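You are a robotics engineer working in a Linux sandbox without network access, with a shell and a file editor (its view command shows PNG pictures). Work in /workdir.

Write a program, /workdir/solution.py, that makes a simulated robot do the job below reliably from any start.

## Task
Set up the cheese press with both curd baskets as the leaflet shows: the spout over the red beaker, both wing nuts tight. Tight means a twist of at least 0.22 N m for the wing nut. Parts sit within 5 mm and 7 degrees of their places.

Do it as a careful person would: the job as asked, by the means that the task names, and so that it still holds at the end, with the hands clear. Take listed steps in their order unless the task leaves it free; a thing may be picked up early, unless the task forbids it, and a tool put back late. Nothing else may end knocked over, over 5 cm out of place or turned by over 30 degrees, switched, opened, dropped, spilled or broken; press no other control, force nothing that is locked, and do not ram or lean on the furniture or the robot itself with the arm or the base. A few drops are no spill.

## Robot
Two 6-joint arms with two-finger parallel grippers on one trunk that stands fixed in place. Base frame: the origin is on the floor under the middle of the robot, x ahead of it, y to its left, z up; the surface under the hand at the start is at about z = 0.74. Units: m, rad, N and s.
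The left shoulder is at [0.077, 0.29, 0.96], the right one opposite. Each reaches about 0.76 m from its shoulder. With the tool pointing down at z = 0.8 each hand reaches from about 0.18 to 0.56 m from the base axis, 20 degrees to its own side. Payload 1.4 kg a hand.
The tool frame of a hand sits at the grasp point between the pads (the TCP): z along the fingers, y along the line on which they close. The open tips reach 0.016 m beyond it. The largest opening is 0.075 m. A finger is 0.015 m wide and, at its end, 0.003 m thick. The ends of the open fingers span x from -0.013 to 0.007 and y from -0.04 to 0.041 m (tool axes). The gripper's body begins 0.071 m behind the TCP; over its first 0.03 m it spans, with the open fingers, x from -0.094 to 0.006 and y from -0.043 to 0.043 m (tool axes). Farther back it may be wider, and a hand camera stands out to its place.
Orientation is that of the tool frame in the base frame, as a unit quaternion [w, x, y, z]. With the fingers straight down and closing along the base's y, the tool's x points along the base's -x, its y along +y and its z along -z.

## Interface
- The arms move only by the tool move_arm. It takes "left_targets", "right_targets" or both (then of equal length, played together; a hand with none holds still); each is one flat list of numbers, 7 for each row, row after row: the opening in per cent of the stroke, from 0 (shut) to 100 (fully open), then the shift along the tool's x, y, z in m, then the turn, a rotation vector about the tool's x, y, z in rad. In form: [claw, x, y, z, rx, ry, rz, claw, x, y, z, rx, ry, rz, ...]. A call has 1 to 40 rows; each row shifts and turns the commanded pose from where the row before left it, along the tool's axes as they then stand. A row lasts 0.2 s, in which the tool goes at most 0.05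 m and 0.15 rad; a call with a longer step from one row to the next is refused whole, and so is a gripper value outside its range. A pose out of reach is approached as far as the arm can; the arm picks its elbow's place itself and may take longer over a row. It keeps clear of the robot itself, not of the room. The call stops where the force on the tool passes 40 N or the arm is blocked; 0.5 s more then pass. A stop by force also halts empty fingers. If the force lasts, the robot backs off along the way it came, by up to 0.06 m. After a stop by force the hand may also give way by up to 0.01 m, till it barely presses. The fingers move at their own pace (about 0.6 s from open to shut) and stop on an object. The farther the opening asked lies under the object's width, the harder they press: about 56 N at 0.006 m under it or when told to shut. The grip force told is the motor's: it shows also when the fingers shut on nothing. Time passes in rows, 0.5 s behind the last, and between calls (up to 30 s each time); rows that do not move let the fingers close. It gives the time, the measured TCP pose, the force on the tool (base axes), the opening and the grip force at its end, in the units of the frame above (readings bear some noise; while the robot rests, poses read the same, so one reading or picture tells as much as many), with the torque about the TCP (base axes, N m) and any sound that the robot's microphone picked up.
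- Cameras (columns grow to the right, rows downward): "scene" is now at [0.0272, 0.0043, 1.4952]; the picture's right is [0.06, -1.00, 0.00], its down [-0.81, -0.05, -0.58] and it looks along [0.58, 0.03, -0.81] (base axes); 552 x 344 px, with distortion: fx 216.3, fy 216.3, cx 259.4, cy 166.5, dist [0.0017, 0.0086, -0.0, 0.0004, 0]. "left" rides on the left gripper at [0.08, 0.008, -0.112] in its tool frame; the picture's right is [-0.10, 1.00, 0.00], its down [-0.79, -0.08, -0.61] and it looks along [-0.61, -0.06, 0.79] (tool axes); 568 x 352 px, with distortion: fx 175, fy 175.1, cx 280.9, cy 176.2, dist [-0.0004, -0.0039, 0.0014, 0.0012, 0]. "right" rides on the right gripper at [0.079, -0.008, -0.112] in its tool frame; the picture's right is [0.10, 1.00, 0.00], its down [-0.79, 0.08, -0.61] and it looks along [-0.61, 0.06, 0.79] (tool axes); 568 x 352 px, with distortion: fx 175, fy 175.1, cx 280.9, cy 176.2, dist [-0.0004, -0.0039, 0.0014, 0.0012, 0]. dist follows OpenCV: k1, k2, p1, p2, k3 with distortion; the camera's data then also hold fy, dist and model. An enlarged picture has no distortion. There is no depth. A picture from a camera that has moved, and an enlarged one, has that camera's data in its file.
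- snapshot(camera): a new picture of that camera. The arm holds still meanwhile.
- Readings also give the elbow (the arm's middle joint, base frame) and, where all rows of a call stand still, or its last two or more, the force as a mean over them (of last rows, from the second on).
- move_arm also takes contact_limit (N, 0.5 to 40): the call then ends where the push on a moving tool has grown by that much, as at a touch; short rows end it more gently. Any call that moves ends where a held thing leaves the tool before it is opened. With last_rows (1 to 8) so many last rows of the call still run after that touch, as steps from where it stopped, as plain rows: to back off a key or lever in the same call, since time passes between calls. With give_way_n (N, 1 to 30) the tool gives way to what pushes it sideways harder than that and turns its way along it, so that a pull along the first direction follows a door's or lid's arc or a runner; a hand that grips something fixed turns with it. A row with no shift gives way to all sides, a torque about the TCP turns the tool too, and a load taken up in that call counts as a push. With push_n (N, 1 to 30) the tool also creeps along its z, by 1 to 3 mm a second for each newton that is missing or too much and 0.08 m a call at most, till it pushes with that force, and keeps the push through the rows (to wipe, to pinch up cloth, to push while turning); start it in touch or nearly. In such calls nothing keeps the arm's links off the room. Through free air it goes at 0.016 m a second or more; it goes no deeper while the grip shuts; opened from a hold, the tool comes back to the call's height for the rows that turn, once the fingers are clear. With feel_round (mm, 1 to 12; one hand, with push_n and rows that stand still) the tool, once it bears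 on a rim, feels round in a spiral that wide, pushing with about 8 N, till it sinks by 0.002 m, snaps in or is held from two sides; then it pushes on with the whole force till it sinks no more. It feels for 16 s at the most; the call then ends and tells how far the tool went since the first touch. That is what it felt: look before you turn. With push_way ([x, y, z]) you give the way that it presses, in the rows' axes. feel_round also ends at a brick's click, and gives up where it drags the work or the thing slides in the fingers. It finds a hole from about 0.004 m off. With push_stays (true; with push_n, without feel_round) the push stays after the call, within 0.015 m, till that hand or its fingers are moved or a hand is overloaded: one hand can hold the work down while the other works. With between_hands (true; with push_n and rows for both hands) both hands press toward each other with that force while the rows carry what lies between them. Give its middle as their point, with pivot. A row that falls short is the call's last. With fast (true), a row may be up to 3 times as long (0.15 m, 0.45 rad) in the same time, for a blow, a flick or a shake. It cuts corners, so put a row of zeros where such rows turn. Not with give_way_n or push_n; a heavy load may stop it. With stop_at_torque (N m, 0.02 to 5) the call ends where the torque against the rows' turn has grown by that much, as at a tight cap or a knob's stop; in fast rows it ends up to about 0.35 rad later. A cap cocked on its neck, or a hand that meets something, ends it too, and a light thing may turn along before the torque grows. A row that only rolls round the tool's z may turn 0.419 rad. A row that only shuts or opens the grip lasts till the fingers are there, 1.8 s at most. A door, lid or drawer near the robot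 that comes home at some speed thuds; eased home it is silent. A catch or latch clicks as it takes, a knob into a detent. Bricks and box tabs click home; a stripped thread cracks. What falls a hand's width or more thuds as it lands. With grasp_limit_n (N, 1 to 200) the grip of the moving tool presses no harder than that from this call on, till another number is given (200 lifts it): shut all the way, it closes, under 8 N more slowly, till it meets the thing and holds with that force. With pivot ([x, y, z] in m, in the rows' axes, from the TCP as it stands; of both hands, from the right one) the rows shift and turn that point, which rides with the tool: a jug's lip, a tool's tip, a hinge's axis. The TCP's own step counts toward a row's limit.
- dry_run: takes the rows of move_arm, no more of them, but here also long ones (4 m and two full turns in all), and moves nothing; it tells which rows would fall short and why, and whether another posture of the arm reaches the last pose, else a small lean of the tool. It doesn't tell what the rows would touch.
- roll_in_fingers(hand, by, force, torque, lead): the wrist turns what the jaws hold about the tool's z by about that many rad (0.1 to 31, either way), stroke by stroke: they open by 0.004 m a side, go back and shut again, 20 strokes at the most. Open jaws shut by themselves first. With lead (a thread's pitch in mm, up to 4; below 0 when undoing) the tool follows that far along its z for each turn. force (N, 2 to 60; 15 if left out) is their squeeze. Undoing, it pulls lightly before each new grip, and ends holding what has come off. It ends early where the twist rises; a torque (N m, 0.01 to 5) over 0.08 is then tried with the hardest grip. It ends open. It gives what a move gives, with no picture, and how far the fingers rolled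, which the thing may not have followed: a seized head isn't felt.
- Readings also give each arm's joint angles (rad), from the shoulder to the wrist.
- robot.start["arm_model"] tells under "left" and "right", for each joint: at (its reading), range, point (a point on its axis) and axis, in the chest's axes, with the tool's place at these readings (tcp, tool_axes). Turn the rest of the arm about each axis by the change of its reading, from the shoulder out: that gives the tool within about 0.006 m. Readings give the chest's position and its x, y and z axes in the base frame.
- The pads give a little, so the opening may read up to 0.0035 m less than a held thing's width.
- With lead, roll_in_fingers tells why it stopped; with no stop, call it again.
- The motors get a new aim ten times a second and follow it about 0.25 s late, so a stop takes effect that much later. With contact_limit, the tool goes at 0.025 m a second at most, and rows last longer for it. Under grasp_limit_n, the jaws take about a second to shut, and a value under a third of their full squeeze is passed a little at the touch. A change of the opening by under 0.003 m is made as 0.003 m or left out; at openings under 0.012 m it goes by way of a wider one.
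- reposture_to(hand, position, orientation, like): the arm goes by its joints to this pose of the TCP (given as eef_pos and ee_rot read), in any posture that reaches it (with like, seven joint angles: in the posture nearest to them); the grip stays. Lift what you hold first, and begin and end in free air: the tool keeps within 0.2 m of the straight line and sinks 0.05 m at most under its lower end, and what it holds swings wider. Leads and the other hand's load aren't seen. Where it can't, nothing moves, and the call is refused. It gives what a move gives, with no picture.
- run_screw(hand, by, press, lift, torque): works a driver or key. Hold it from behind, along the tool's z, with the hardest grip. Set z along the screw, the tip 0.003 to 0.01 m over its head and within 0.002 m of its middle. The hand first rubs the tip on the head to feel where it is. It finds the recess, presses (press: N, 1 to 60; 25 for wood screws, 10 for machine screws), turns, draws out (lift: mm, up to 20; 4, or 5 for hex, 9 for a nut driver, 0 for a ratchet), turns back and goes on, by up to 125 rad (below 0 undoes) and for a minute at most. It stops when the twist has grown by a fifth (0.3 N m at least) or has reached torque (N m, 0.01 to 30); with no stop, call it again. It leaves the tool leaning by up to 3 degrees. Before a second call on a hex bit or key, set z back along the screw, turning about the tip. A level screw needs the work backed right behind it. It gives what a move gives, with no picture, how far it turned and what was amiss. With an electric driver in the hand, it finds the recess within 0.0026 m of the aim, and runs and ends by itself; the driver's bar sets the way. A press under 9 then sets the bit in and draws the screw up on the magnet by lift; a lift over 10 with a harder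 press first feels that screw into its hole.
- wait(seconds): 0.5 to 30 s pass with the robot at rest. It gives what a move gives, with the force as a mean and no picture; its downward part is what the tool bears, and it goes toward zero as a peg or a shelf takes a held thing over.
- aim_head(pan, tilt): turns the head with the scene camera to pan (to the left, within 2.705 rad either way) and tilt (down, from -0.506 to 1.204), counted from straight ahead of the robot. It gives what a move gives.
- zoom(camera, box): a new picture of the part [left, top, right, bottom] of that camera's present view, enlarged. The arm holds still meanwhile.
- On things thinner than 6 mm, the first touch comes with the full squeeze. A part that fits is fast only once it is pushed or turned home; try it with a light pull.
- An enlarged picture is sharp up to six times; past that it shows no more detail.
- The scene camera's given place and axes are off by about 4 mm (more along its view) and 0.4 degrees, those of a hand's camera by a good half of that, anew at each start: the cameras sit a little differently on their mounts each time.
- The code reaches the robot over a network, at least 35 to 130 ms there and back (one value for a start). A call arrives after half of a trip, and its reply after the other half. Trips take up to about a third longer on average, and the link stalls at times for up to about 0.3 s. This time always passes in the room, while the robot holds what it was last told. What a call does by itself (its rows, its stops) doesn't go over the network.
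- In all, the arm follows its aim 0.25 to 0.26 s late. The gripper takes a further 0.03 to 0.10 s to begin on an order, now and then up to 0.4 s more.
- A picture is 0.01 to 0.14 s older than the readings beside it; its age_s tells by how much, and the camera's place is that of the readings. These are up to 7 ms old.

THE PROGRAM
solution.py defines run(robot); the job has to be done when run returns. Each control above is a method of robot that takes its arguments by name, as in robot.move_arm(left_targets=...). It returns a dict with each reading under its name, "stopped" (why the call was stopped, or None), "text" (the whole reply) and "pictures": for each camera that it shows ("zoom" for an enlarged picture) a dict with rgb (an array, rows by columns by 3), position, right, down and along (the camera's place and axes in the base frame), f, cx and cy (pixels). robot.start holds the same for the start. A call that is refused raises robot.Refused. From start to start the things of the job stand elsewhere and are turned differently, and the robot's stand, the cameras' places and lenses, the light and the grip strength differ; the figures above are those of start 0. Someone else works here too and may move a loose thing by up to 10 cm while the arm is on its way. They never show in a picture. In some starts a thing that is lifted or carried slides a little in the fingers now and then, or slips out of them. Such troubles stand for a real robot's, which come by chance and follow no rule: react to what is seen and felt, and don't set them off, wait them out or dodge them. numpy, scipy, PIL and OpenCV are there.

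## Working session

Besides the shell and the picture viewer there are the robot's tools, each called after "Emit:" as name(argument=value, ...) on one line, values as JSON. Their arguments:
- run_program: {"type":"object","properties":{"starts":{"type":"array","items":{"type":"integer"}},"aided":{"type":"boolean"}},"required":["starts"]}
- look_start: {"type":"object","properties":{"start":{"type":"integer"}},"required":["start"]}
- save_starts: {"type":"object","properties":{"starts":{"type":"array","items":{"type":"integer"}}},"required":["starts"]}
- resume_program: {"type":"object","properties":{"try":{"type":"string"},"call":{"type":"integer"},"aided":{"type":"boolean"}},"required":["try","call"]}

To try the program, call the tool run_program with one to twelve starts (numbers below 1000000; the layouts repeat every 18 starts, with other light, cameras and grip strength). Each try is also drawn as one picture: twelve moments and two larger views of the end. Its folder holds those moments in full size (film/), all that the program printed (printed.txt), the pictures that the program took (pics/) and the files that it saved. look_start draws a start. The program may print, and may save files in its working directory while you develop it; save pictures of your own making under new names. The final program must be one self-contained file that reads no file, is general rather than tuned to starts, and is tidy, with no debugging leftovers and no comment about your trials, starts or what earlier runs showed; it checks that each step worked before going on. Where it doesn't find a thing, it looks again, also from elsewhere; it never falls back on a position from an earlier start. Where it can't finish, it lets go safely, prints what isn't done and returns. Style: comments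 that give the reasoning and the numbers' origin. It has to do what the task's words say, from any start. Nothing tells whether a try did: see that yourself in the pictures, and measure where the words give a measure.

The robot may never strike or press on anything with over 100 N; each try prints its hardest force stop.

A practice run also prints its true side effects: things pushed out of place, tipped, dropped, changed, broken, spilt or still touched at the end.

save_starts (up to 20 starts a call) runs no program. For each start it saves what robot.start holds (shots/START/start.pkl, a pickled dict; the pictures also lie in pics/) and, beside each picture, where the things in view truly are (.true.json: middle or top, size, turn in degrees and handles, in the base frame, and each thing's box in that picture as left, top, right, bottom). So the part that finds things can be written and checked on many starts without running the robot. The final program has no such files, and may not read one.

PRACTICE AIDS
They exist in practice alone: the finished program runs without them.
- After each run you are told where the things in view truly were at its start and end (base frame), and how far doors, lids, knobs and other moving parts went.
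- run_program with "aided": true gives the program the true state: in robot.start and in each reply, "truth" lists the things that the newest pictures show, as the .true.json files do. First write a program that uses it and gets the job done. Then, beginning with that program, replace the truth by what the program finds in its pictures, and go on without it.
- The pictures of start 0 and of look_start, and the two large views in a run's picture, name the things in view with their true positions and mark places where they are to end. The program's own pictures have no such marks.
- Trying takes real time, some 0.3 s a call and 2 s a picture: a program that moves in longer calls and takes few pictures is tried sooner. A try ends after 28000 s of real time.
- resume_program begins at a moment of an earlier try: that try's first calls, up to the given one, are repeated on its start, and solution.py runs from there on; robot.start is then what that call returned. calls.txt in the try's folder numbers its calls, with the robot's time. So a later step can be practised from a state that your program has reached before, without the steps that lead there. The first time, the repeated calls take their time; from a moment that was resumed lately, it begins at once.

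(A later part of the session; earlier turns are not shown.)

```bash
cd /workdir; cat src/s6_world.py src/s7_grasps.py
```

```text
# ---------------------------------------------------------------------------- world

FAR = 0.05      # clearances are told apart only up to here
FOUND = 0.4     # a true fit finds 0.55 to 0.95 of a part's edges, a chance one under 0.3


class World:
    """The belief with its members: looking at things, and keeping clear of them."""

    def __init__(self, robot):
        self.robot = robot
        self.belief = Belief()
        self.arms = [Arm(robot, self.belief, side) for side in ('left', 'right')]
        for arm in self.arms:
            arm.camera = Camera(robot, self.belief, robot.start['pictures'][arm.side], arm)
        # With the head set so, the whole table is in view; it stays, so its errors stay too.
        robot.aim_head(pan=0.1, tilt=0.9)
        self.scene = Camera(robot, self.belief, robot.snapshot(camera='scene')['pictures']['scene'])
        self.things, self.troubles = [], 0
        self.table = self.add(CHASSIS, rise(TABLE))
        self.missing = [Thing(self.belief, model, np.eye(4))
                        for model, kind in KINDS.items() for _ in range(kind.count)]

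    def add(self, model, pose):
        self.things.append(Thing(self.belief, model, pose))
        return self.things[-1]

    def lose(self, thing):
        self.things.remove(thing)
        self.missing.append(thing)

    def regain(self, thing):
        self.missing.remove(thing)
        self.things.append(thing)

    def all(self, model):
        return [thing for thing in self.things if thing.model is model]

    def other(self, arm):
        return self.arms[arm is self.arms[0]]

    def hidden(self, points, eye, ignore=(), arms=None):
        """Which points are hidden from the eye, by things or by the arms."""
        hidden = np.zeros(len(points), bool)
        rays = points - eye
        reach = length(rays)
        rays /= reach[:, None]

        def crossed(centres, radii):
            along = (rays @ (centres - eye).T).clip(0, reach[:, None])
            return length(eye + along[..., None] * rays[:, None] - centres) < radii

        for arm in self.arms if arms is None else arms:
            centres, radii = arm.balls(arm.joints, arm.width, LIMBS + SHOULDER)
            others = length(centres - eye) > 0.04   # not the camera's own case and stalk
            hidden |= crossed(centres[others], radii[others] + 2.5 * MM).any(1)
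        for thing in self.things:
            pose, model = thing.pose(), thing.model
            if thing not in ignore and crossed(carry(pose, model.middle)[None], model.radius).any():
                back = inverse(pose)
                hidden |= model.hides(carry(back, points), carry(back, eye))
        return hidden

    def outline(self, camera, thing, picture=None):
        """The thing's edge points in the camera's view or in a picture, and their share of all."""
        pose, eye = thing.pose(), camera.pose()[:3, 3]
        outline = thing.model.outline(carry(inverse(pose), eye), (picture or camera).f)
        points = carry(pose, outline[0])
        if picture:
            seen = picture.inside(picture.project(carry(inverse(camera.pose()), points)))
        else:
            pixels = camera.pixels(points)
            seen = np.all((pixels > 0) & (pixels < camera.size), 1)
        seen[seen] = ~self.hidden(points[seen], eye, [thing])
        return [part[seen][::seen.sum() // 500 + 1] for part in outline], seen.mean()

    def look(self, camera, things, around=None):
        """Takes one picture of the things, or of the points given, and learns from it.

        Returns each thing's score (the share of its edges found), or None if it is out of view.
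        """
        if around is None:
            around = np.concatenate([carry(thing.pose(), self.outline(camera, thing)[0][0])
                                     for thing in things])
        if len(around) < 2:
            return [None] * len(things)
        picture = self.picture(camera, things[0], around)
        return [self.recognise(picture, thing) for thing in things]

    def picture(self, camera, thing, around):
        """An enlarged picture of these points, with a margin for the doubt about the thing."""
        pixels = camera.pixels(around)
        doubt = self.belief.doubt(camera, thing)
        margin = 3 + 2 * camera.f * np.sqrt(np.trace(doubt[:3, :3])) / length(
            around.mean(0) - camera.pose()[:3, 3])
        return camera.enlarge(pixels.min(0) - margin, pixels.max(0) + margin)

    def fit(self, picture, thing, jolt=0):
        outline, share = self.outline(picture.camera, thing, picture)
        if len(outline[0]) < 18:
            return None
        fit = Fit(picture, self.belief.relative(picture.camera, thing)[0],
                  self.belief.doubt(picture.camera, thing) + jolt, outline, thing.model.rough)
        fit.share = share
        return fit

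    def recognise(self, picture, thing):
        """Fits the thing and learns from it.  A clearly better fit farther off means a jolt."""
        fit = self.fit(picture, thing)
        if not fit:
            return None
        # A close view of a rod alone cannot tell a jolt of the press from a flaw in its width.
        if fit.score < 2 * FOUND and (thing.model is not PRESS or fit.share > 0.15):
            jolt = (thing.doubts(4, 4, 7, 7) if thing.parent in self.arms
                    else thing.doubts(1, 1, 1, 1) if thing.parent not in (None, self.table)
                    else thing.rests(4, 5))
            jolted = self.fit(picture, thing, jolt)
            if jolted.score > max(fit.score, FOUND) + 0.12:
                thing.loosen(jolt)
                fit = jolted
        if fit.score > FOUND:
            self.belief.fuse(picture.camera, thing, fit.pose, *fit.evidence())
        return fit.score

    def suppose(self, camera, thing, poses, others=()):
        """Looks for the thing in several poses on its parent; returns the best one's score."""
        around = np.concatenate([carry(thing.pose() @ inverse(thing.local) @ pose, thing.model.hull)
                                 for pose in poses])
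        picture, scores = self.picture(camera, thing, around), []
        for thing.local in poses:
            fit = self.fit(picture, thing)
            scores.append(fit.score if fit else 0)
        thing.local = poses[np.argmax(scores)]
        return [self.recognise(picture, part) or 0 for part in (thing, *others)][0]

    def sees(self, camera, thing):
        return (self.look(camera, [thing])[0] or 0) > FOUND

    def confirms(self, arm, thing):
        """False if the hand's camera, or else the scene camera, views its place and misses it."""
        scores = (self.look(camera, [thing])[0] for camera in (arm.camera, self.scene))
        return next((score > FOUND for score in scores if score is not None), True)

    def clearance(self, centres, radii, things):
        """For each row of balls: the least distance to these things, up to FAR."""
        least = np.full(centres.shape[:-1], FAR) + radii
        for thing in things:
            pose, model = thing.pose(), thing.model
            near = length(centres - carry(pose, model.middle)) < model.radius + least
            if near.any():
                distance = model.distance(carry(inverse(pose), centres[near]))
                least[near] = np.minimum(least[near], distance)
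        return (least - radii).min(-1)

    def room(self, arm, joints, width):
        """Clearance of the arm and of what it holds, in each of these postures."""
        centres, radii = arm.balls(joints, width)
        if arm.held:
            load = arm.held.model.hull
            centres = np.concatenate([centres, carry(arm.links(joints)[-1] @ arm.held.local,
                                                     load)], 1)
            radii = np.r_[radii, np.full(len(load), 2 * MM)]
        room = self.clearance(centres, radii, [t for t in self.things if t is not arm.held])
        # A missing part may stand anywhere; the baskets are the tallest.
        floor = TABLE + (BASKET.height if self.missing else 0)
        room = np.min([room, (centres[..., 2] - radii).min(1) - floor,
                       arm.own_room(joints, width)], 0)
        other = self.other(arm)
        for centre, radius in zip(*(part[2 * len(FINGER) - 1::2]
                                    for part in other.balls(other.joints, other.width, LIMBS + SHOULDER))):
            if length(centres[:, 0] - centre).min() < 0.45:
                room = np.minimum(room, (length(centres - centre) - radii).min(1) - radius - 0.02)
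        return room

    def route(self, arm, goal):
        """Postures from here to the goal and the room at each, by a tree from either end."""
        width = arm.width if arm.held else max(arm.width, arm.opening)
        ends = np.array([arm.aim(), goal])
        end_room = self.room(arm, ends, width)
        lean = tilt(arm.links(ends)[-1] @ arm.held.local).max() if arm.held else None

        def passable(joints):
            # Near the ends there cannot be more room than at them.
            eased = end_room - 2 * MM + 0.12 * travel_cost(joints[:, None], ends)
            good = self.room(arm, joints, width) > np.minimum(wanted * MM, eased.min(1))
            if arm.held:
                good &= tilt(arm.links(joints)[-1] @ arm.held.local) < lean + 15 * DEG
            return good

        def between(a, b):
            return np.linspace(a, b, int(travel_cost(a, b) / 0.012) + 2)[1:]

        def joined(a, b):
            return passable(between(a, b)[::4]).all() and passable(between(a, b)).all()

        trees = [[ends[0]]], [[ends[1]]]    # each entry is a chain of postures from that end
        for wanted in (25, 25, 18, 12, 12, 8, 8):
            fresh = self.waypoints(arm, ends)
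            fresh = fresh[passable(fresh)][:40]
            for node in [goal, *fresh[travel_cost(fresh[:, None], ends).sum(1).argsort()]]:
                chains = []
                for tree in trees:
                    nearest = sorted(tree[1:], key=lambda chain: travel_cost(chain[-1], node))
                    chain = next((c for c in tree[:1] + nearest[:3] if joined(c[-1], node)), None)
                    if chain:
                        tree.append(chain + [node])
                        chains.append(chain)
                if len(chains) == 2:
                    stops = chains[0] + [node] + chains[1][::-1]
                    path = np.concatenate([between(a, b) for a, b in zip(stops, stops[1:])])
                    return path, self.room(arm, path, width)
        raise Trouble(f'the {arm.side} arm finds no free way')

    def waypoints(self, arm, ends, count=400):
        """Random postures above and between the ends, which keep a load level."""
        tools = arm.links(ends)[-1][RANDOM.integers(2, size=count)]
        places = arm.links(ends[0] + RANDOM.beta(0.4, 0.4, (count, 1)) * (ends[1] - ends[0]))[-1]
        scatter = RANDOM.uniform(0, 1, count) ** 1.5
        tools = spin(Z, RANDOM.normal(0, 1.2 * scatter)) @ tools
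        if not arm.held:
            tools = tools @ spin(Y, RANDOM.normal(0, 0.6 * scatter))
        tools[:, :3, 3] = places[:, :3, 3] + RANDOM.normal(0, 0.1, (count, 3)) * scatter[:, None]
        tools[:, 2, 3] += RANDOM.uniform(0, 0.25, count)
        # From a tight place the way out is mostly straight up, or straight back.
        steps, at = RANDOM.uniform(0.01, 0.05) * np.arange(1, 5)[:, None], arm.links(ends)[-1]
        joints = arm.solve(np.concatenate([*rise(steps) @ at, *at @ rise(-steps), tools]))
        return joints[leeway(joints) > 0.02]

    def travel(self, arm, goal):
        """Takes the arm to a tool pose or to joint readings, slower where there is less room."""
        goal = arm.reach(goal) if np.ndim(goal) == 2 else np.asarray(goal, float)
        arm.lead[:] = 0
        path, room = self.route(arm, goal)
        # The arm cuts corners by about a third of a row, as it follows 0.25 s late.
        arm.follow(path, np.clip(0.8 * room, 8 * MM, 30 * MM if arm.held else 40 * MM))



# ---------------------------------------------------------------------------- grasps
# A tool that points straight down reaches only 0.37 m at the rods' height, so every pinch comes
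# in many leans about its closing line, which stays level.

LEANS = np.r_[-50:30:10, 30:61:5] * DEG
HOVER = 0.04    # the hand comes and goes by this much straight up


def aloft(tool, height):
    """The tool raised; right at the shoulder plate it also comes forward, clear of its edge."""
    forward = max(height - 0.02, 0) / 2 * (tool[..., 0, 3] < 0.195)
    return rise(height) @ shift(np.multiply.outer(forward, [1, 0, 0])) @ tool


class Pinch:
    """A family of grasps on one kind of part, as tool poses in the part's axes.

    tools has one row for each turn that leaves the part looking the same, so a part taken by
    one entry of a column may be set down by any other.  widths (mm) bound the opening that
    tells of a good hold.  A scraping pinch first sets the fingertips on the table.
    """

    def __init__(self, model, tools, symmetry, widths, opening, force=200, burden=0, scrapes=False):
        self.widths, self.opening = np.multiply(widths, MM), opening * MM
        self.force, self.burden, self.scrapes = force, burden, scrapes
        balls = hand_balls(self.opening)
        tools = tools.reshape(-1, 4, 4)
        free = [(model.distance(carry(tool, balls[:, :3])) - balls[:, 3]).min() > 1 * MM
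                for tool in tools]
        self.turns = spin(Z, np.arange(symmetry) * 2 * np.pi / symmetry)[:, None]
        self.tools = self.turns @ tools[free]

    def fits(self, width):
        return self.widths[0] < width < self.widths[1]


def pinches_at(places, floor, headings=(0,)):
    """Tool poses over the places (mm), with the fingers' lowest corner at the floor's height."""
    leaning = spin(Y, -LEANS) @ DOWN @ shift(-PAD)
    leaning = rise(floor * MM - carry(leaning, TIP_CORNERS)[..., 2].min(1)) @ leaning
    places = shift([(x * MM, y * MM, 0) for x, y in places])
    return places[:, None, None] @ spin(Z, np.multiply(headings, DEG))[:, None] @ leaning


def rim_pinch(model, radius, floor, symmetry=36, **options):
    tools = pinches_at([(0, radius)], floor, (0, 180))
    if symmetry == 1:
        tools = spin(Z, np.arange(0, 360, 10) * DEG)[:, None, None, None] @ tools
    return Pinch(model, tools, symmetry, (0.3, 8), 18, **options)


def all_round(height, line, overlap=5.5):
    """Tool poses all round a closing line at this height (mm) on the nut's axis.

    The fingertips reach by overlap (mm) beyond that line.  A nut that lies is pinched near
    whichever corner of the fingertips is then the lower one.
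    """
    tools = rise(height * MM) @ line @ spin(Y, np.arange(0, 360, 5) * DEG)[:, None]
    lower = tools[..., 1, 0] * np.sign(tools[..., 1, 2])    # the sine of the lean
    return tools @ shift(np.multiply.outer(np.interp(lower, [-0.3, 0, 0.3], [2, 0, -4]),
                                           [MM, 0, 0]) - [0, 0, (16 - overlap) * MM])


ACROSS_WINGS, ALONG_THREAD = spin(Z, np.pi / 2), spin(X, np.array([[[90]], [[-90]]]) * DEG)
PINCHES = {
    BEAKER: [Pinch(BEAKER, pinches_at([(0, 0)], 16), 36, (39, 47), 60, force=15),
             rim_pinch(BEAKER, 21, 22, force=15, burden=0.5)],
    TRAY: [rim_pinch(TRAY, 53.7, 7, symmetry=1)],
    PLATE: [rim_pinch(PLATE, 53.7, 14)],
    BASKET: [rim_pinch(BASKET, 46, 36)],
    FOLLOWER: [Pinch(FOLLOWER, pinches_at([(0, 0)], 15), 36, (37, 46), 58)],
    BAR: [Pinch(BAR, pinches_at([(-x, 0), (x, 0)], 4), 2, (30, 37), 52, burden=(x / 45) ** 2)
          for x in (5, 20, 40, 60)],
    WASHER: [Pinch(WASHER, pinches_at([(0, 0)], -4), 36, (18, 26), 36, force=25),
             Pinch(WASHER, pinches_at([(0, 0)], 1.5), 36, (18, 26), 36, force=25, burden=3,
                   scrapes=True)],
    NUT: [Pinch(NUT, all_round(15.5, ACROSS_WINGS), 2, (38, 47), 58, force=35),
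          Pinch(NUT, all_round(10, ALONG_THREAD), 2, (8, 24), 42, force=35, burden=1),
          Pinch(NUT, all_round(14, ACROSS_WINGS, 3), 2, (38, 47), 58, force=35, burden=4)]}


def hand_room(world, arm, joints, opening, ignore, caution):
    """The hand's clearance from all but one thing; negative where it would touch the table."""
    centres, radii = arm.balls(joints, opening)
    # The fingertips are placed to a millimetre; parts farther from them need more room.
    radii = radii + caution * np.r_[(0.016 - hand_balls(0)[:, 2]) / 20, [0.01] * 10].clip(0, 0.01)
    room = np.full(len(joints), -1.0)
    above = (centres[..., 2] - radii).min(1) > TABLE
    room[above] = world.clearance(centres[above], radii,
                                  [thing for thing in world.things if thing is not ignore])
    room[room > 0] = np.minimum(room[room > 0], arm.own_room(joints[room > 0], opening))
    return room


def hand_costs(world, arm, tools, opening, ignore, hover, caution=1):
    """How awkward each tool pose is, by reach, room, lean and view; infinite if it will not do."""
    shape, tools = tools.shape[:-2], tools.reshape(-1, 4, 4)
    costs = np.full(len(tools), np.inf)
    joints = arm.solve(np.stack([tools, aloft(tools, hover)]))
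    slack = leeway(joints).min(0)
    fit = np.flatnonzero(slack > 0.04 * caution)
    room = np.minimum(*(hand_room(world, arm, level[fit], opening, ignore, caution)
                        for level in joints))
    lean = np.arccos(-tools[fit, 2, 2].clip(-1, 1))
    eyes = carry(aloft(tools[fit], hover / 2), arm.camera.local[:3, 3])
    blind = CHASSIS.hides(tools[fit, :3, 3] - [0, 0, TABLE], eyes - [0, 0, TABLE])
    costs[fit] = np.where(room > 1 * MM, 0.06 / slack[fit] + 3 * MM / room.clip(1 * MM)
                          + lean ** 2 + (tools[fit, 2, 0] > 0.1) * 0.3 + 3 * blind, np.inf)
    return costs.reshape(shape)


def best_tools(world, arm, thing, pose, tools, opening, hover=HOVER, caution=1, tips=(0,),
               spins=(0,)):
    """With the part at this pose: the cost of the best entry in each column, and that entry.

    The part may also be tipped about the closing line by any of the tips, and turned about its
    own axis by any of the spins (degrees).
    """
    tips = np.multiply(tips, DEG)[:, None, None]
    tipping = nudge(tips[..., None] * tools[..., :3, 1] @ np.eye(3, 6, 3))
    tools = spin(Z, np.multiply(spins, DEG))[:, None, None, None] @ tipping @ tools
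    costs = hand_costs(world, arm, pose @ tools, opening, thing, hover, caution) + 10 * tips ** 2
    costs = costs.reshape(-1, costs.shape[-1])
    best = costs.argmin(0), np.arange(costs.shape[1])
    return costs[best], tools.reshape(*costs.shape, 4, 4)[best]


class Station:
    """A pose of a part, with the best grasp of each column there, for both arms."""

    def __init__(self, world, thing, pose, **freedom):
        self.costs, self.tools = {}, {}
        for key in product(world.arms, PINCHES[thing.model]):
            arm, pinch = key
            costs, self.tools[key] = best_tools(world, arm, thing, pose, pinch.tools, pinch.opening,
                                                **freedom)
            # After a trouble, chance has a say, so that the same grasp is not tried forever.
            whim = world.troubles * (RANDOM.random() + RANDOM.random(len(costs)) / 2) / 2
            self.costs[key] = costs + pinch.burden / 2 + whim

    def least(self):
        return min(costs.min() for costs in self.costs.values())


class Carry:
    """The cheapest grasp that takes a part from one station to another."""

    def __init__(self, start, end):
        totals = {key: start.costs[key] + end.costs[key] for key in start.costs}
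        key = self.arm, self.pinch = min(totals, key=lambda key: totals[key].min())
        column = totals[key].argmin()
        self.cost, self.tool = totals[key][column], start.tools[key][column]


HAND_OVER = 4   # the cost of one more grasp, on the scale of hand_costs


def next_station(start, end, spots, direct=True):
    """The cost of the cheapest way from start to end by any of the spots, and its next station."""
    stations = [start, *spots, end]
    costs = np.array([np.concatenate(list(station.costs.values())) for station in stations])
    legs = np.array([(row + costs).min(1) for row in costs]) + HAND_OVER
    if not direct:
        legs[-1, 0] = np.inf
    total, before = dijkstra(legs, indices=len(stations) - 1, return_predecessors=True)
    return total[0], stations[max(before[0], 0)]
```

```bash
cd /workdir; sed -n 1,330p src/s9_job.py
```

```text
# ---------------------------------------------------------------------------- finding the parts

def parked(arm):
    return np.array([1.5 * arm.sign, 0, -0.1, -0.3, 0, 0])


class Surveyor(World):
    """Finds the parts and the arms' errors."""

    def park(self, arm):
        """Swings the arm out to its side, where it hides nothing on the table."""
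        if travel_cost(arm.joints, parked(arm)) > 0.03:
            self.travel(arm, parked(arm))

    def unfold(self):
        """Raises both hands straight up, then parks them, before anything has been seen."""
        for arm in self.arms:
            raised = arm.joints - [0, 0.5, 0, 0, 0, 0]
            with suppress(Trouble):     # a planned route then has to do it
                for goal in (raised, np.r_[parked(arm)[0], raised[1:]], parked(arm)):
                    arm.follow(np.linspace(arm.aim(), goal, 20)[1:], 40 * MM)

    def viewpoints(self, arm, points, distance, room, leans=(-0.3, 0.8), count=600):
        """Random postures in which the arm's camera looks at a point from about that far."""
        bearing = np.arctan2(*(points - arm.foot[:3, 3]).T[1::-1])
        tools = (spin(Z, bearing + RANDOM.normal(0, 0.6, count))
                 @ spin(Y, -RANDOM.uniform(*leans, count)) @ DOWN
                 @ spin(Z, RANDOM.normal(0, 0.6, count)))
        # The point is to lie in the picture's upper half, which the hand does not fill.
        sight = RANDOM.normal([0, -0.3, 1], [0.25, 0.15, 0], (count, 3))
        sight *= (distance * RANDOM.uniform(0.8, 1.25, count) / length(sight))[:, None]
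        tools[:, :3, 3] = points - (tools @ arm.camera.local @ shift(sight))[:, :3, 3]
        joints = arm.solve(tools)
        joints = joints[leeway(joints) > 0.08]
        return joints[self.room(arm, joints, arm.opening) > room][:40] if len(joints) else []

    def calibrate(self, arm):
        """Learns the arm's errors by looking at the press from where they show most."""
        def worth(joints):
            effort = 1 + travel_cost(arm.joints, joints)
            with arm.as_if_at(joints):
                doubt = self.belief.doubt(arm.camera, self.press).diagonal()
                seen = self.outline(arm.camera, self.press)[1]
            return np.sqrt(doubt[:3].sum() + 0.04 * doubt[3:].sum()) * seen ** 2 / effort

        self.park(self.other(arm))
        views = 0
        for _ in range(12):
            choices = self.viewpoints(arm, carry(self.press.pose(), [0, 0, 0.08]), 0.32,
                                      0.049 if views < 2 else 0.035)
            if len(choices):
                self.travel(arm, max(choices, key=worth))
                views += self.sees(arm.camera, self.press)
            if views == 6:
                return
        raise Trouble(f'the {arm.side} hand does not see the press')

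    def search(self, camera, zoom):
        """Finds missing things in their order till one fails; returns where that one might be."""
        view = Search(self, camera, zoom)
        for thing in sorted(self.missing, key=lambda thing: list(KINDS).index(thing.model)):
            leads = view.find(thing)
            if thing in self.missing and thing.model is LEAFLET:
                self.missing.remove(thing)      # it stands beyond the parts and is not needed
            elif thing in self.missing:
                return thing, leads
        return None, []

    def peek(self, thing, leads):
        """Looks for the thing with the hands, first where the scene camera does not see."""
        grid = np.stack(np.meshgrid(np.arange(0.13, 0.75, 0.025), np.arange(-0.6, 0.75, 0.025),
                                    TABLE + 5 * MM), -1).reshape(-1, 3)
        grid = grid[self.clearance(grid[:, None], 0, self.things[1:]) > 0.01]
        chances = 0.02 + self.hidden(grid, self.scene.pose()[:3, 3])

        def in_sight(arm, joints):
            with arm.as_if_at(joints):
                eye, pixels = arm.camera.pose()[:3, 3], arm.camera.pixels(grid)
                # Small parts need a near view, flat ones a steep one.
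                seen = (np.all((pixels > 30) & (pixels < arm.camera.size - 30), 1)
                        & (length(grid - eye) < min(0.45, 1.5 * (eye[2] - TABLE))))
                seen[seen] = ~self.hidden(grid[seen], eye, arms=[arm])
            return seen

        for _ in range(10):
            weights = chances * (1 + 10 * sum(length(grid - lead) < 0.09 for lead in leads))
            targets = RANDOM.choice(grid, 600, p=weights / weights.sum())
            views = [(arm, joints) for arm in self.arms
                     for joints in self.viewpoints(arm, targets, 0.3, 0.03, (-0.7, 0.8))]
            arm, joints = max(views, key=lambda view: weights @ in_sight(*view))
            self.park(self.other(arm))
            self.travel(arm, joints)
            chances[in_sight(arm, joints)] *= 0.1
            leads = leads + self.search(arm.camera, 2)[1][:1]
            if thing not in self.missing:
                return
        raise Trouble(f'a {thing.model.name} is not found')

    def survey(self):
        while self.missing:
            for arm in self.arms:
                self.park(arm)
            thing, leads = self.search(self.scene, 3)
            if thing:
                self.peek(thing, leads)


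# ---------------------------------------------------------------------------- carrying

CAUTIONS = (1, 0.6, 0.3, 0)     # if no grasp has the usual room, one with less has to do
# A part that lies deep in the fingers is let go this far short, as the fingertips land first.
SHORT = (3 * MM, 10 * MM)


class Seat:
    """Where a kind of part is to go: a pose on the base, which is the press or the table.

    The part has a close fit from entry (mm) above it, and is let go at drop above it.  It rests
    on the part in another seat, and inside that can only be play off its middle.  rods are those
    that it goes down on.
    """

    def __init__(self, model, base, place, entry=3, on=None, play=None, drop=0, rods=(), **freedom):
        self.model, self.base, self.place, self.on, self.play = model, base, place, on, play
        self.entry, self.drop, self.rods = entry * MM, drop * MM, rods
        self.freedom = dict(freedom, hover=max(entry - drop + 18, 30) * MM)
        self.part = None
        # What it rests on leaves a follower or the plate no play; a rod centres its part anyway.
        self.slack = (8 if rods else 3.5 if play and play < 1 else 2.3) * MM

    def guides(self):
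        return [guide for guide in (self.on and self.on.part, self.base) if guide]

    def pose(self):
        place = self.place.copy()
        if self.play:
            off = (inverse(self.base.pose()) @ self.on.part.pose())[:2, 3]
            place[:2, 3] = off * max(0, 1 - self.play * MM / (length(off) + 1e-9))
        return self.base.pose() @ place

    def station(self, world, thing):
        station = Station(world, thing, rise(self.drop) @ self.pose(), **self.freedom)
        station.seat = self
        return station

    def arrival(self, world, arm):
        """The turn with which the held part best arrives, as it has come to lie in the fingers."""
        pinch, grasp = arm.way.pinch, arm.way.roll @ inverse(arm.held.local)
        for short, caution in product(SHORT, CAUTIONS):
            cost, tool = best_tools(world, arm, arm.held, rise(self.drop + short) @ self.pose(),
                                    pinch.turns @ grasp, pinch.opening, caution=caution,
                                    **self.freedom)
            if cost[0] < np.inf:
                return tool[0] @ inverse(grasp)
        raise Trouble(f'the {self.model.name} has slid too far in the fingers')

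    def holds(self, thing):
        """Whether the part sits here, well within the task's 5 mm and 7 degrees."""
        off = inverse(self.base.pose() @ self.place) @ thing.pose()
        askew = abs(heading(off)) if self.model is TRAY else 0
        if self.model is NUT:   # it goes on down its thread
            off[2, 3] = max(off[2, 3], 0)
        return (length(off[:2, 3]) < self.slack and abs(off[2, 3]) < 3 * MM
                and max(tilt(off), askew) < 5 * DEG)


# Aims (mm) for a part that catches: along the camera's sight, where it judges worst, and across.
RETRIES = [(0, 0), (1.2, 0), (-1.2, 0), (0, 0), (2.4, 0), (-2.4, 0), (0, 1.2), (0, -1.2)]


class Porter(Surveyor):
    """Takes parts from place to place."""

    def spots(self, thing, count):
        """Seats on free table, among the places where parts have stood; a nut may also lie."""
        model, others = thing.model, [other for other in self.things if other is not thing]
        corners = self.ground[RANDOM.integers(len(self.ground), size=(20 * count, 3))]
        places = np.einsum('ni,nij->nj', RANDOM.dirichlet([1, 1, 1], len(corners)), corners)
        poses = spin(Z, RANDOM.uniform(-np.pi, np.pi, len(places)))
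        if model is NUT:
            poses[::2] = poses[::2] @ spin(X, np.pi / 2)
        poses[:, :3, 3] = places * [1, 1, 0]
        poses = rise(TABLE - carry(poses, model.hull)[..., 2].min(1)) @ poses
        shares = np.linspace(0, 1, 4)[:, None, None]
        points = (model.middle + shares * (model.hull - model.middle)).reshape(-1, 3)
        free = self.clearance(carry(poses, points), 0, others) > 0.025
        return [Seat(model, self.table, rise(-TABLE) @ pose) for pose in poses[free][:count]]

    def station(self, thing):
        """Where the thing is now."""
        for caution in CAUTIONS:
            station = Station(self, thing, thing.level(), caution=caution)
            if station.least() < np.inf:
                break
        return station

    def plan(self, starts, seat, direct=True):
        """Which of the parts to take, how, and whither: to the seat, or first to a spot."""
        for count in (0, 60, 120, 240):
            choices = []
            for thing, start in starts.items():
                spots = [spot.station(self, thing)
                         for spot in self.spots(thing, count)] if count else []
                cost, station = next_station(start, seat.station(self, thing), spots, direct)
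                choices.append((cost, thing, start, station))
            cost, thing, start, station = min(choices, key=lambda choice: choice[0])
            if cost < (np.inf if count else 2.5 * HAND_OVER):
                return thing, Carry(start, station), station.seat
        raise Trouble(f'neither arm can bring the {seat.model.name} to its place')

    def move(self, thing, way, seat):
        self.suspect = thing
        self.pick_up(thing, way)
        self.set_down(way.arm, seat)

    def pick_up(self, thing, way):
        arm, name = way.arm, thing.model.name

        def tool(height):
            return aloft(thing.level() @ way.tool, height)

        self.park(self.other(arm))
        arm.opening = way.pinch.opening
        self.travel(arm, tool(HOVER))
        arm.way = way
        for height in (HOVER, 0.022):
            arm.settle(tool(height), within=2 * MM)
            if not self.confirms(arm, thing):
                raise Trouble(f'the {name} is not where it was')
        arm.settle(tool(0.018), within=1 * MM)
        floor = -4 * MM if way.pinch.scrapes or thing.lies() else 0
        if arm.lower(tool(floor), stride=5 * MM) + floor > 3 * MM:
            raise Trouble(f'the fingers met something on their way round the {name}')
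        arm.grip(0, grasp_limit_n=way.pinch.force)
        if not way.pinch.fits(arm.width):
            raise Trouble(f'the fingers missed the {name}')
        thing.put(arm, thing.pose(), thing.doubts(1.5, 1.5, 3, 3))
        way.roll = inverse(thing.level()) @ thing.pose()
        arm.held = thing
        arm.glide(aloft(arm.pose(), HOVER))
        self.look(arm.camera, [thing])

    def watch(self, arm, seat, cameras):
        """Looks at the held part together with what it has to fit."""
        thing, guides = arm.held, seat.guides()
        thing.loosen(thing.doubts(0.3, 0.3, 0.5, 0.3))
        for guide in guides:    # the press creeps when it is touched
            guide.loosen(guide.doubts(0.2, 0.05, 0.05, 0.1))
        tips = [carry(self.press.pose(), [x * MM, 0, (ROD_TOP + 8) * MM]) for x in seat.rods]
        views = [tip + 0.03 * np.r_[np.eye(3), -np.eye(3)] for tip in tips] or [np.concatenate(
            [carry(pose, thing.model.hull) for pose in (thing.pose(), seat.pose())])]
        if seat.rods and self.scene in cameras:
            self.look(self.scene, [self.press])
        seen = np.array([[(score or 0) > FOUND for score in self.look(camera, [thing] + guides, view)]
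                         for camera in cameras for view in views]).any(0)
        if not seen[0]:
            raise Trouble(f'the {thing.model.name} is not seen in the hand')
        return seen[1:].any()

    def set_down(self, arm, seat):
        """Lines the held part up over its seat, lowers it, and lets go once it is seen there."""
        thing, turn = arm.held, seat.arrival(self, arm)

        def tool(height, aside=(0, 0)):
            return shift([*aside, height]) @ seat.pose() @ turn @ arm.way.roll @ inverse(thing.local)

        self.travel(arm, tool(seat.entry + 0.022))
        if seat.base is self.table:     # nothing has to fit here, so it only feels for the top
            arm.settle(tool(0.014), thing.local[:3, 3], within=2 * MM)
            arm.lower(tool(-0.01), thing.local[:3, 3])
            return self.let_go(arm, seat, turn)
        arm.settle(tool(seat.entry + 0.02), thing.local[:3, 3], within=1.5 * MM)
        if not self.watch(arm, seat, [arm.camera, self.scene]):
            raise Trouble('the press is not where it was')
        for along, across in RETRIES:
            arm.settle(tool(seat.entry + 0.008), thing.local[:3, 3], within=1 * MM)
            self.watch(arm, seat, [arm.camera, self.scene])
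            sight = thing.pose()[:3, 3] - arm.camera.pose()[:3, 3]
            aside = spin(Z, np.arctan2(sight[1], sight[0]))[:2, :2] @ [along * MM, across * MM]
            point = thing.local[:3, 3]
            arm.settle(tool(seat.entry + 0.004, aside), point, within=0.5 * MM)
            if seat.entry > 0.01 and arm.lower(tool(seat.entry - 4 * MM, aside), point,
                                               stride=1.5 * MM if seat.rods else 3 * MM) > 2 * MM:
                continue
            with suppress(Slip):    # a nut stays behind where it meets the thread
                arm.lower(tool(seat.drop or -3 * MM), point, guided=bool(seat.rods))
            self.watch(arm, seat, [arm.camera])
            off = inverse(seat.pose() @ turn) @ thing.pose()
            if thing.pose()[2, 3] < seat.pose()[2, 3] + seat.drop + 3 * MM and (
                    length(off[:2, 3]) < max(4 * MM, seat.slack)):
                return self.let_go(arm, seat, turn)
        raise Trouble(f'the {thing.model.name} does not go into its place')

    def let_go(self, arm, seat, turn):
        thing = arm.held
        with suppress(Slip):
            arm.glide(rise(1 * MM) @ arm.pose())
        pose = thing.pose()
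        arm.grip(arm.way.pinch.opening)
        arm.held = None
        if thing.lies():
            pose = rise(seat.pose()[2, 3] - pose[2, 3]) @ pose
        else:
            pose = upright(seat.pose() @ turn if seat.rods else pose, seat.pose()[2, 3])
        doubt = thing.rests(2, 3) if seat.base is self.table else thing.doubts(1.5, 1.5, 1.5, 2)
        if seat.rods:   # it is on the rods within its holes' play, wherever it has pushed them
            doubt = thing.doubts(0.4, 1, 1, 0.25 if thing.model is BAR else 4)
            self.press.loosen(self.press.rests(1, 0.5))
        thing.put(seat.base, pose, doubt)
        arm.glide(rise(HOVER) @ arm.pose())
        arm.way = None
        if not any([self.sees(camera, thing) for camera in (arm.camera, self.scene)]):
            raise Trouble(f'the {thing.model.name} is not seen where it was let go')

    def put_away(self, arm):
        """Sets the held part down on the table, with the grasp that it has."""
        thing, way = arm.held, arm.way
        spots = self.spots(thing, 200)
        tools = np.array([spot.pose() for spot in spots]) @ way.roll @ inverse(thing.local)
        costs = hand_costs(self, arm, rise(SHORT[-1]) @ tools, way.pinch.opening, thing, HOVER)
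        self.set_down(arm, spots[np.argmin(costs + 3 * length((tools - arm.pose())[:, :3, 3]))])

    def clear_hands(self):
        """Gets both hands empty and parked, from wherever a trouble has left them."""
        for arm in self.arms:
            if arm.held and not (arm.way.pinch.fits(arm.width) and self.sees(arm.camera, arm.held)):
                arm.held.put(None, arm.held.pose(), np.zeros((6, 6)))
                self.lose(arm.held)
                arm.held = None
            if arm.way:
```

```bash
cd /workdir; sed -n 331,600p src/s9_job.py
```

```text
                with suppress(Trouble):
                    if not arm.held:
                        arm.grip(arm.way.pinch.opening)
                    arm.glide(aloft(arm.pose(), HOVER))
            if arm.held:
                self.put_away(arm)
            arm.way = None
        for arm in self.arms:
            self.park(arm)

    def recover(self):
        """Checks on everything that is in view, and searches for what is not where it was."""
        self.clear_hands()
        for thing in self.things[1:]:
            if thing is self.suspect and thing.parent is not self.press:
                self.lose(thing)
            elif (thing is self.suspect or thing.parent is not self.press) and (
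                    self.outline(self.scene, thing)[1] > 0.5 and thing.model is not LEAFLET
                    and not self.sees(self.scene, thing)):
                self.lose(thing)
        for seat in self.seats:
            thing = self.suspect
            if (thing in self.missing and seat.model is thing.model and seat.part in (None, thing)
                    and (not seat.on or seat.on.part)
                    and length((thing.pose() - seat.pose())[:3, 3]) < 0.09):
                self.look_in(seat, thing)
        self.survey()

    def look_in(self, seat, thing):
        """A part that was lost near its seat may well sit in it."""
        def in_sight(arm, joints):
            with arm.as_if_at(joints):
                return self.outline(arm.camera, thing)[1]

        thing.put(self.press, seat.pose(), np.zeros((6, 6)))
        self.regain(thing)
        score = 0
        try:
            views = [(arm, joints) for arm in self.arms for joints in self.viewpoints(
                arm, carry(seat.pose(), thing.model.middle), 0.19 + thing.model.radius, 0.025)]
            if views:
                arm, joints = max(views, key=lambda view: in_sight(*view))
                self.travel(arm, joints)
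                self.look(arm.camera, [self.press])
                thing.loosen(thing.doubts(2, 4, 4, 10))
                turns = spin(Z, np.arange(6 if thing.model is NUT else 1) * np.pi / 6)
                score = self.suppose(arm.camera, thing, thing.local @ turns)
        finally:
            if score < FOUND + 0.15:    # the parts below it have like edges
                self.lose(thing)


# ---------------------------------------------------------------------------- the job

REACH = 0.55    # farther from both shoulders than this, a hand cannot swing round a rod
PULL = 0.035    # the press is drawn nearer by this much at most, well within the task's 5 cm


class Job(Porter):

    def __init__(self, robot):
        super().__init__(robot)
        self.press, self.ground = self.missing[0], None
        self.suspect = None     # the part last handled
        self.twists = [0.12]    # what the motors read while a nut runs free
        self.seats = []

        def seat(model, x, y, z, entry, **options):
            self.seats.append(Seat(model, self.press, shift([x * MM, y * MM, z * MM]), entry,
                                   **options))
            return self.seats[-1]

        # The leaflet's order.  The heights add up from the parts' sizes.
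        seat(BEAKER, 0, RING_Y, PLINTH, 3)
        below = seat(TRAY, 0, 0, PEDESTAL, 7)
        for model, z, entry, play in ((BASKET, 62, 14, 3), (FOLLOWER, 90, 24, 0.5),
                                      (PLATE, 115, 7, 0.3), (BASKET, 126, 14, 3),
                                      (FOLLOWER, 154, 24, 0.5)):
            below = seat(model, 0, 0, z, entry, on=below, play=play)
        self.bar = seat(BAR, 0, 0, 186, 37, rods=(-ROD_X, ROD_X))
        for x in (-ROD_X, ROD_X):   # the fingers reach below a washer, so it slides the last bit
            seat(WASHER, x, 0, 204, 19, on=self.bar, drop=7, rods=[x], tips=(0, -10, 10, -20, 20))
        # A rod's top 11 mm have no thread.
        self.nuts = [seat(NUT, x, 0, 212, 11, on=self.bar, rods=[x], spins=range(0, 180, 15))
                     for x in (-ROD_X, ROD_X)]
        self.undone = [f'the {seat.model.name} is not in place' for seat in self.seats]
        self.undone.append('the wing nuts are not tight')

    def insist(self, step, *arguments):
        """Does a step; after a trouble it sorts things out and begins that step anew."""
        for self.troubles in range(6):
            try:
                if self.troubles:
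                    self.recover()
                return step(*arguments)
            except Trouble as trouble:
                print(f'Trouble: {trouble}.')
        raise Trouble('six tries have failed')

    def work(self):
        self.unfold()
        self.insist(self.get_ready)
        # The far nut comes first, as the hand passes close over the near rod to turn it.
        self.nuts.sort(key=lambda seat: -seat.pose()[0, 3])
        for seat in self.seats[:-2]:
            for nut in self.all(NUT):
                self.insist(self.make_way, nut)
            if seat is self.bar:
                self.insist(self.draw_near, self.press.pose()[:3, 3].copy())
            self.insist(self.fill, seat)
            self.undone.pop(0)
        # Each nut is run down before the next is tightened, so that the bar comes down level.
        self.insist(self.screw, self.nuts[0], False)
        self.undone.pop(0)
        self.insist(self.screw, self.nuts[1], True)
        self.undone.pop(0)
        for seat in 3 * self.nuts:
            if self.insist(self.screw, seat, True) < 60 * DEG:
                break
        self.undone.pop(0)
        self.inspect()

    def inspect(self):
        """A last look at the beaker and the spout; the stack itself is clamped by now."""
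        self.clear_hands()
        for seat in self.seats[:2]:
            seat.part.loosen(seat.part.rests(1, 1))
            score, seat.slack = self.look(self.scene, [seat.part])[0], 5 * MM
            if score is not None and score < FOUND or not seat.holds(seat.part):
                self.undone.append(f'the {seat.model.name} is not seen in its place')

    def get_ready(self):
        self.look(self.scene, [self.table])
        self.search(self.scene, 3)
        if self.press in self.missing:
            raise Trouble('the press is not found')
        for arm in self.arms:
            self.calibrate(arm)
        self.survey()
        self.ground = np.array([thing.pose()[:3, 3] for thing in self.things
                                if thing.model not in (CHASSIS, LEAFLET)])

    def fill(self, seat):
        """Brings a part to the seat, by way of the table where one grasp will not do."""
        taken = [other.part for other in self.seats if other is not seat]
        for _ in range(5):
            parts = [part for part in self.all(seat.model) if part not in taken]
            there = [part for part in parts if part.parent is self.press]
            if there and seat.holds(there[0]):
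                seat.part = there[0]
                return
            if there:   # each new grasp may shift what is below, so less is asked of the next try
                seat.slack = max(seat.slack, min(seat.slack + 1.2 * MM, 4.7 * MM))
            self.move(*self.plan({part: self.station(part) for part in there or parts}, seat))
        raise Trouble(f'the {seat.model.name} does not stay in its place')

    def pull(self):
        """The arm that is to draw the press nearer, and the shift: none if both rods are near."""
        ways = [min([(arm, (arm.foot - seat.pose())[:3, 3] * [1, 1, 0]) for arm in self.arms],
                    key=lambda way: length(way[1])) for seat in self.nuts]
        arm, way = max(ways, key=lambda way: length(way[1]))
        return arm, way / length(way) * PULL * (length(way) > REACH)

    def make_way(self, nut):
        """Sets a nut aside if the finished stack would shut it in."""
        start = self.station(nut)
        pulled = shift(self.pull()[1]) @ self.press.pose()
        ghosts = [self.add(model, pulled) for model in (PRESS, STACK)]
        try:
            if Station(self, nut, nut.level()).least() < 2 * HAND_OVER or start.least() == np.inf:
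                return
            aside = self.plan({nut: start}, self.nuts[0], direct=False)
        finally:
            self.things = [thing for thing in self.things if thing not in ghosts]
        self.move(*aside)

    def draw_near(self, origin):
        """Pulls the press nearer by a rod, held so low that it slides and does not tip."""
        arm, pull = self.pull()
        if not pull.any() or length(self.press.pose()[:3, 3] - origin) > PULL / 4:
            return
        grips = shift([(x * MM, 0, z * MM) for x in (-ROD_X, ROD_X) for z in (75, 90, 105)])
        tools = (self.press.pose() @ grips[:, None, None]
                 @ spin(Z, np.arange(0, 360, 10) * DEG)[:, None]
                 @ spin(Y, np.array([-60, -67, -74]) * DEG) @ DOWN @ rise(-5 * MM)).reshape(-1, 4, 4)
        costs = sum(hand_costs(self, arm, poses, 0.03, ignore, 0) for poses, ignore in (
            (tools, None), (tools @ rise(-0.04), None), (shift(pull) @ tools, self.press)))
        if costs.min() == np.inf:
            return
        grip = inverse(self.press.pose()) @ tools[costs.argmin()]
        self.park(self.other(arm))
        arm.opening = 0.03
        self.travel(arm, self.press.pose() @ grip @ rise(-0.04))
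        if not self.sees(arm.camera, self.press):
            raise Trouble('the press is not where it was')
        arm.settle(self.press.pose() @ grip, within=1 * MM)
        start = arm.pose()
        try:
            arm.grip(0, grasp_limit_n=200)
            # The soft arm stretches by a few centimetres before the press follows.
            for share in np.arange(0.15, 2.5, 0.15):
                arm.glide(shift(share * pull) @ start, 3 * MM)
                if (arm.pose() - start)[:3, 3] @ pull > 0.9 * PULL ** 2:
                    break
        finally:
            moved = shift((arm.pose() - start)[:3, 3])
            arm.glide(moved @ start)
            arm.grip(0.03)
            arm.glide(moved @ start @ rise(-0.04))
        # It has turned about the rod by some degrees as it trailed.
        rod = shift([np.sign(grip[0, 3]) * ROD_X * MM, 0, 0])
        poses = moved @ self.press.pose() @ rod @ spin(Z, np.arange(-12, 13, 4) * DEG) @ inverse(rod)
        self.press.loosen(self.press.rests(4, 2))
        if self.suppose(self.scene, self.press, poses) < FOUND or not self.sees(arm.camera, self.press):
            raise Trouble('the press is not seen after the pull')

    def screw(self, seat, tight):
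        """Sets a nut on and turns it down to its washer, or till it is tight; returns how far."""
        self.fill(seat)
        nut, bar = seat.part, self.bar.part
        self.suspect = nut
        swing = max((Swing(self, arm, nut) for arm in self.arms),
                    key=lambda swing: swing.span - swing.cost / 2)
        arm, total, fast = swing.arm, 0, False
        if swing.span < 90 * DEG:
            raise Trouble('neither hand can swing round the wing nut')

        def height():
            """Finds the wings; returns how far the nut is above its washer.

            Under one nut alone the bar gives way and tilts, so a level bar's height counts too.
            """
            nut.loosen(np.diag(sigmas(0.1, 0.3, 0.1, 10) ** 2))
            bar.loosen(bar.doubts(0.2, 0.15, 0.1, 0.1))
            self.press.loosen(self.press.rests(0.5, 0.3))
            turns = nut.local @ spin(Z, np.arange(6) * np.pi / 6)
            if self.suppose(arm.camera, nut, turns, [bar, self.press]) < FOUND:
                raise Trouble('the wing nut is not seen on its rod')
            over_bar = inverse(np.array([bar.local, self.bar.place])) @ nut.local
            return over_bar[:, 2, 3].min() - BAR.height - WASHER.height

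        self.park(self.other(arm))
        arm.opening = STRADDLE
        self.travel(arm, swing.tool(swing.swung) @ rise(-0.03))
        height()
        try:
            arm.settle(swing.tool(swing.swung), within=1.5 * MM)
            for _ in range(70):     # 7 mm of thread are 35 of the shortest strokes
                above = height()
                if fast and above < 2.5 * MM or not tight and above < 0.5 * MM:
                    return total
                # The stop comes about a millimetre after the washer is touched.
                step = 6 if above < 1 * MM else 25 if above < 2.5 * MM else 180
                turned, fast = swing.stroke(step * DEG, 5 * MM * (above > 5 * MM), self.twists)
                total += turned
            raise Trouble('the wing nut does not come down')
        finally:
            arm.grip(STRADDLE)
            arm.glide(swing.tool(swing.swung) @ rise(-0.03))


def run(robot):
    job = Job(robot)
    try:
        job.work()
    except (Trouble, robot.Refused) as trouble:
        print(f'Given up: {trouble}.')
    with suppress(Trouble, robot.Refused):
        job.clear_hands()
    print('Not done: ' + '; '.join(job.undone) + '.' if job.undone else 'The press is set up.')
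```

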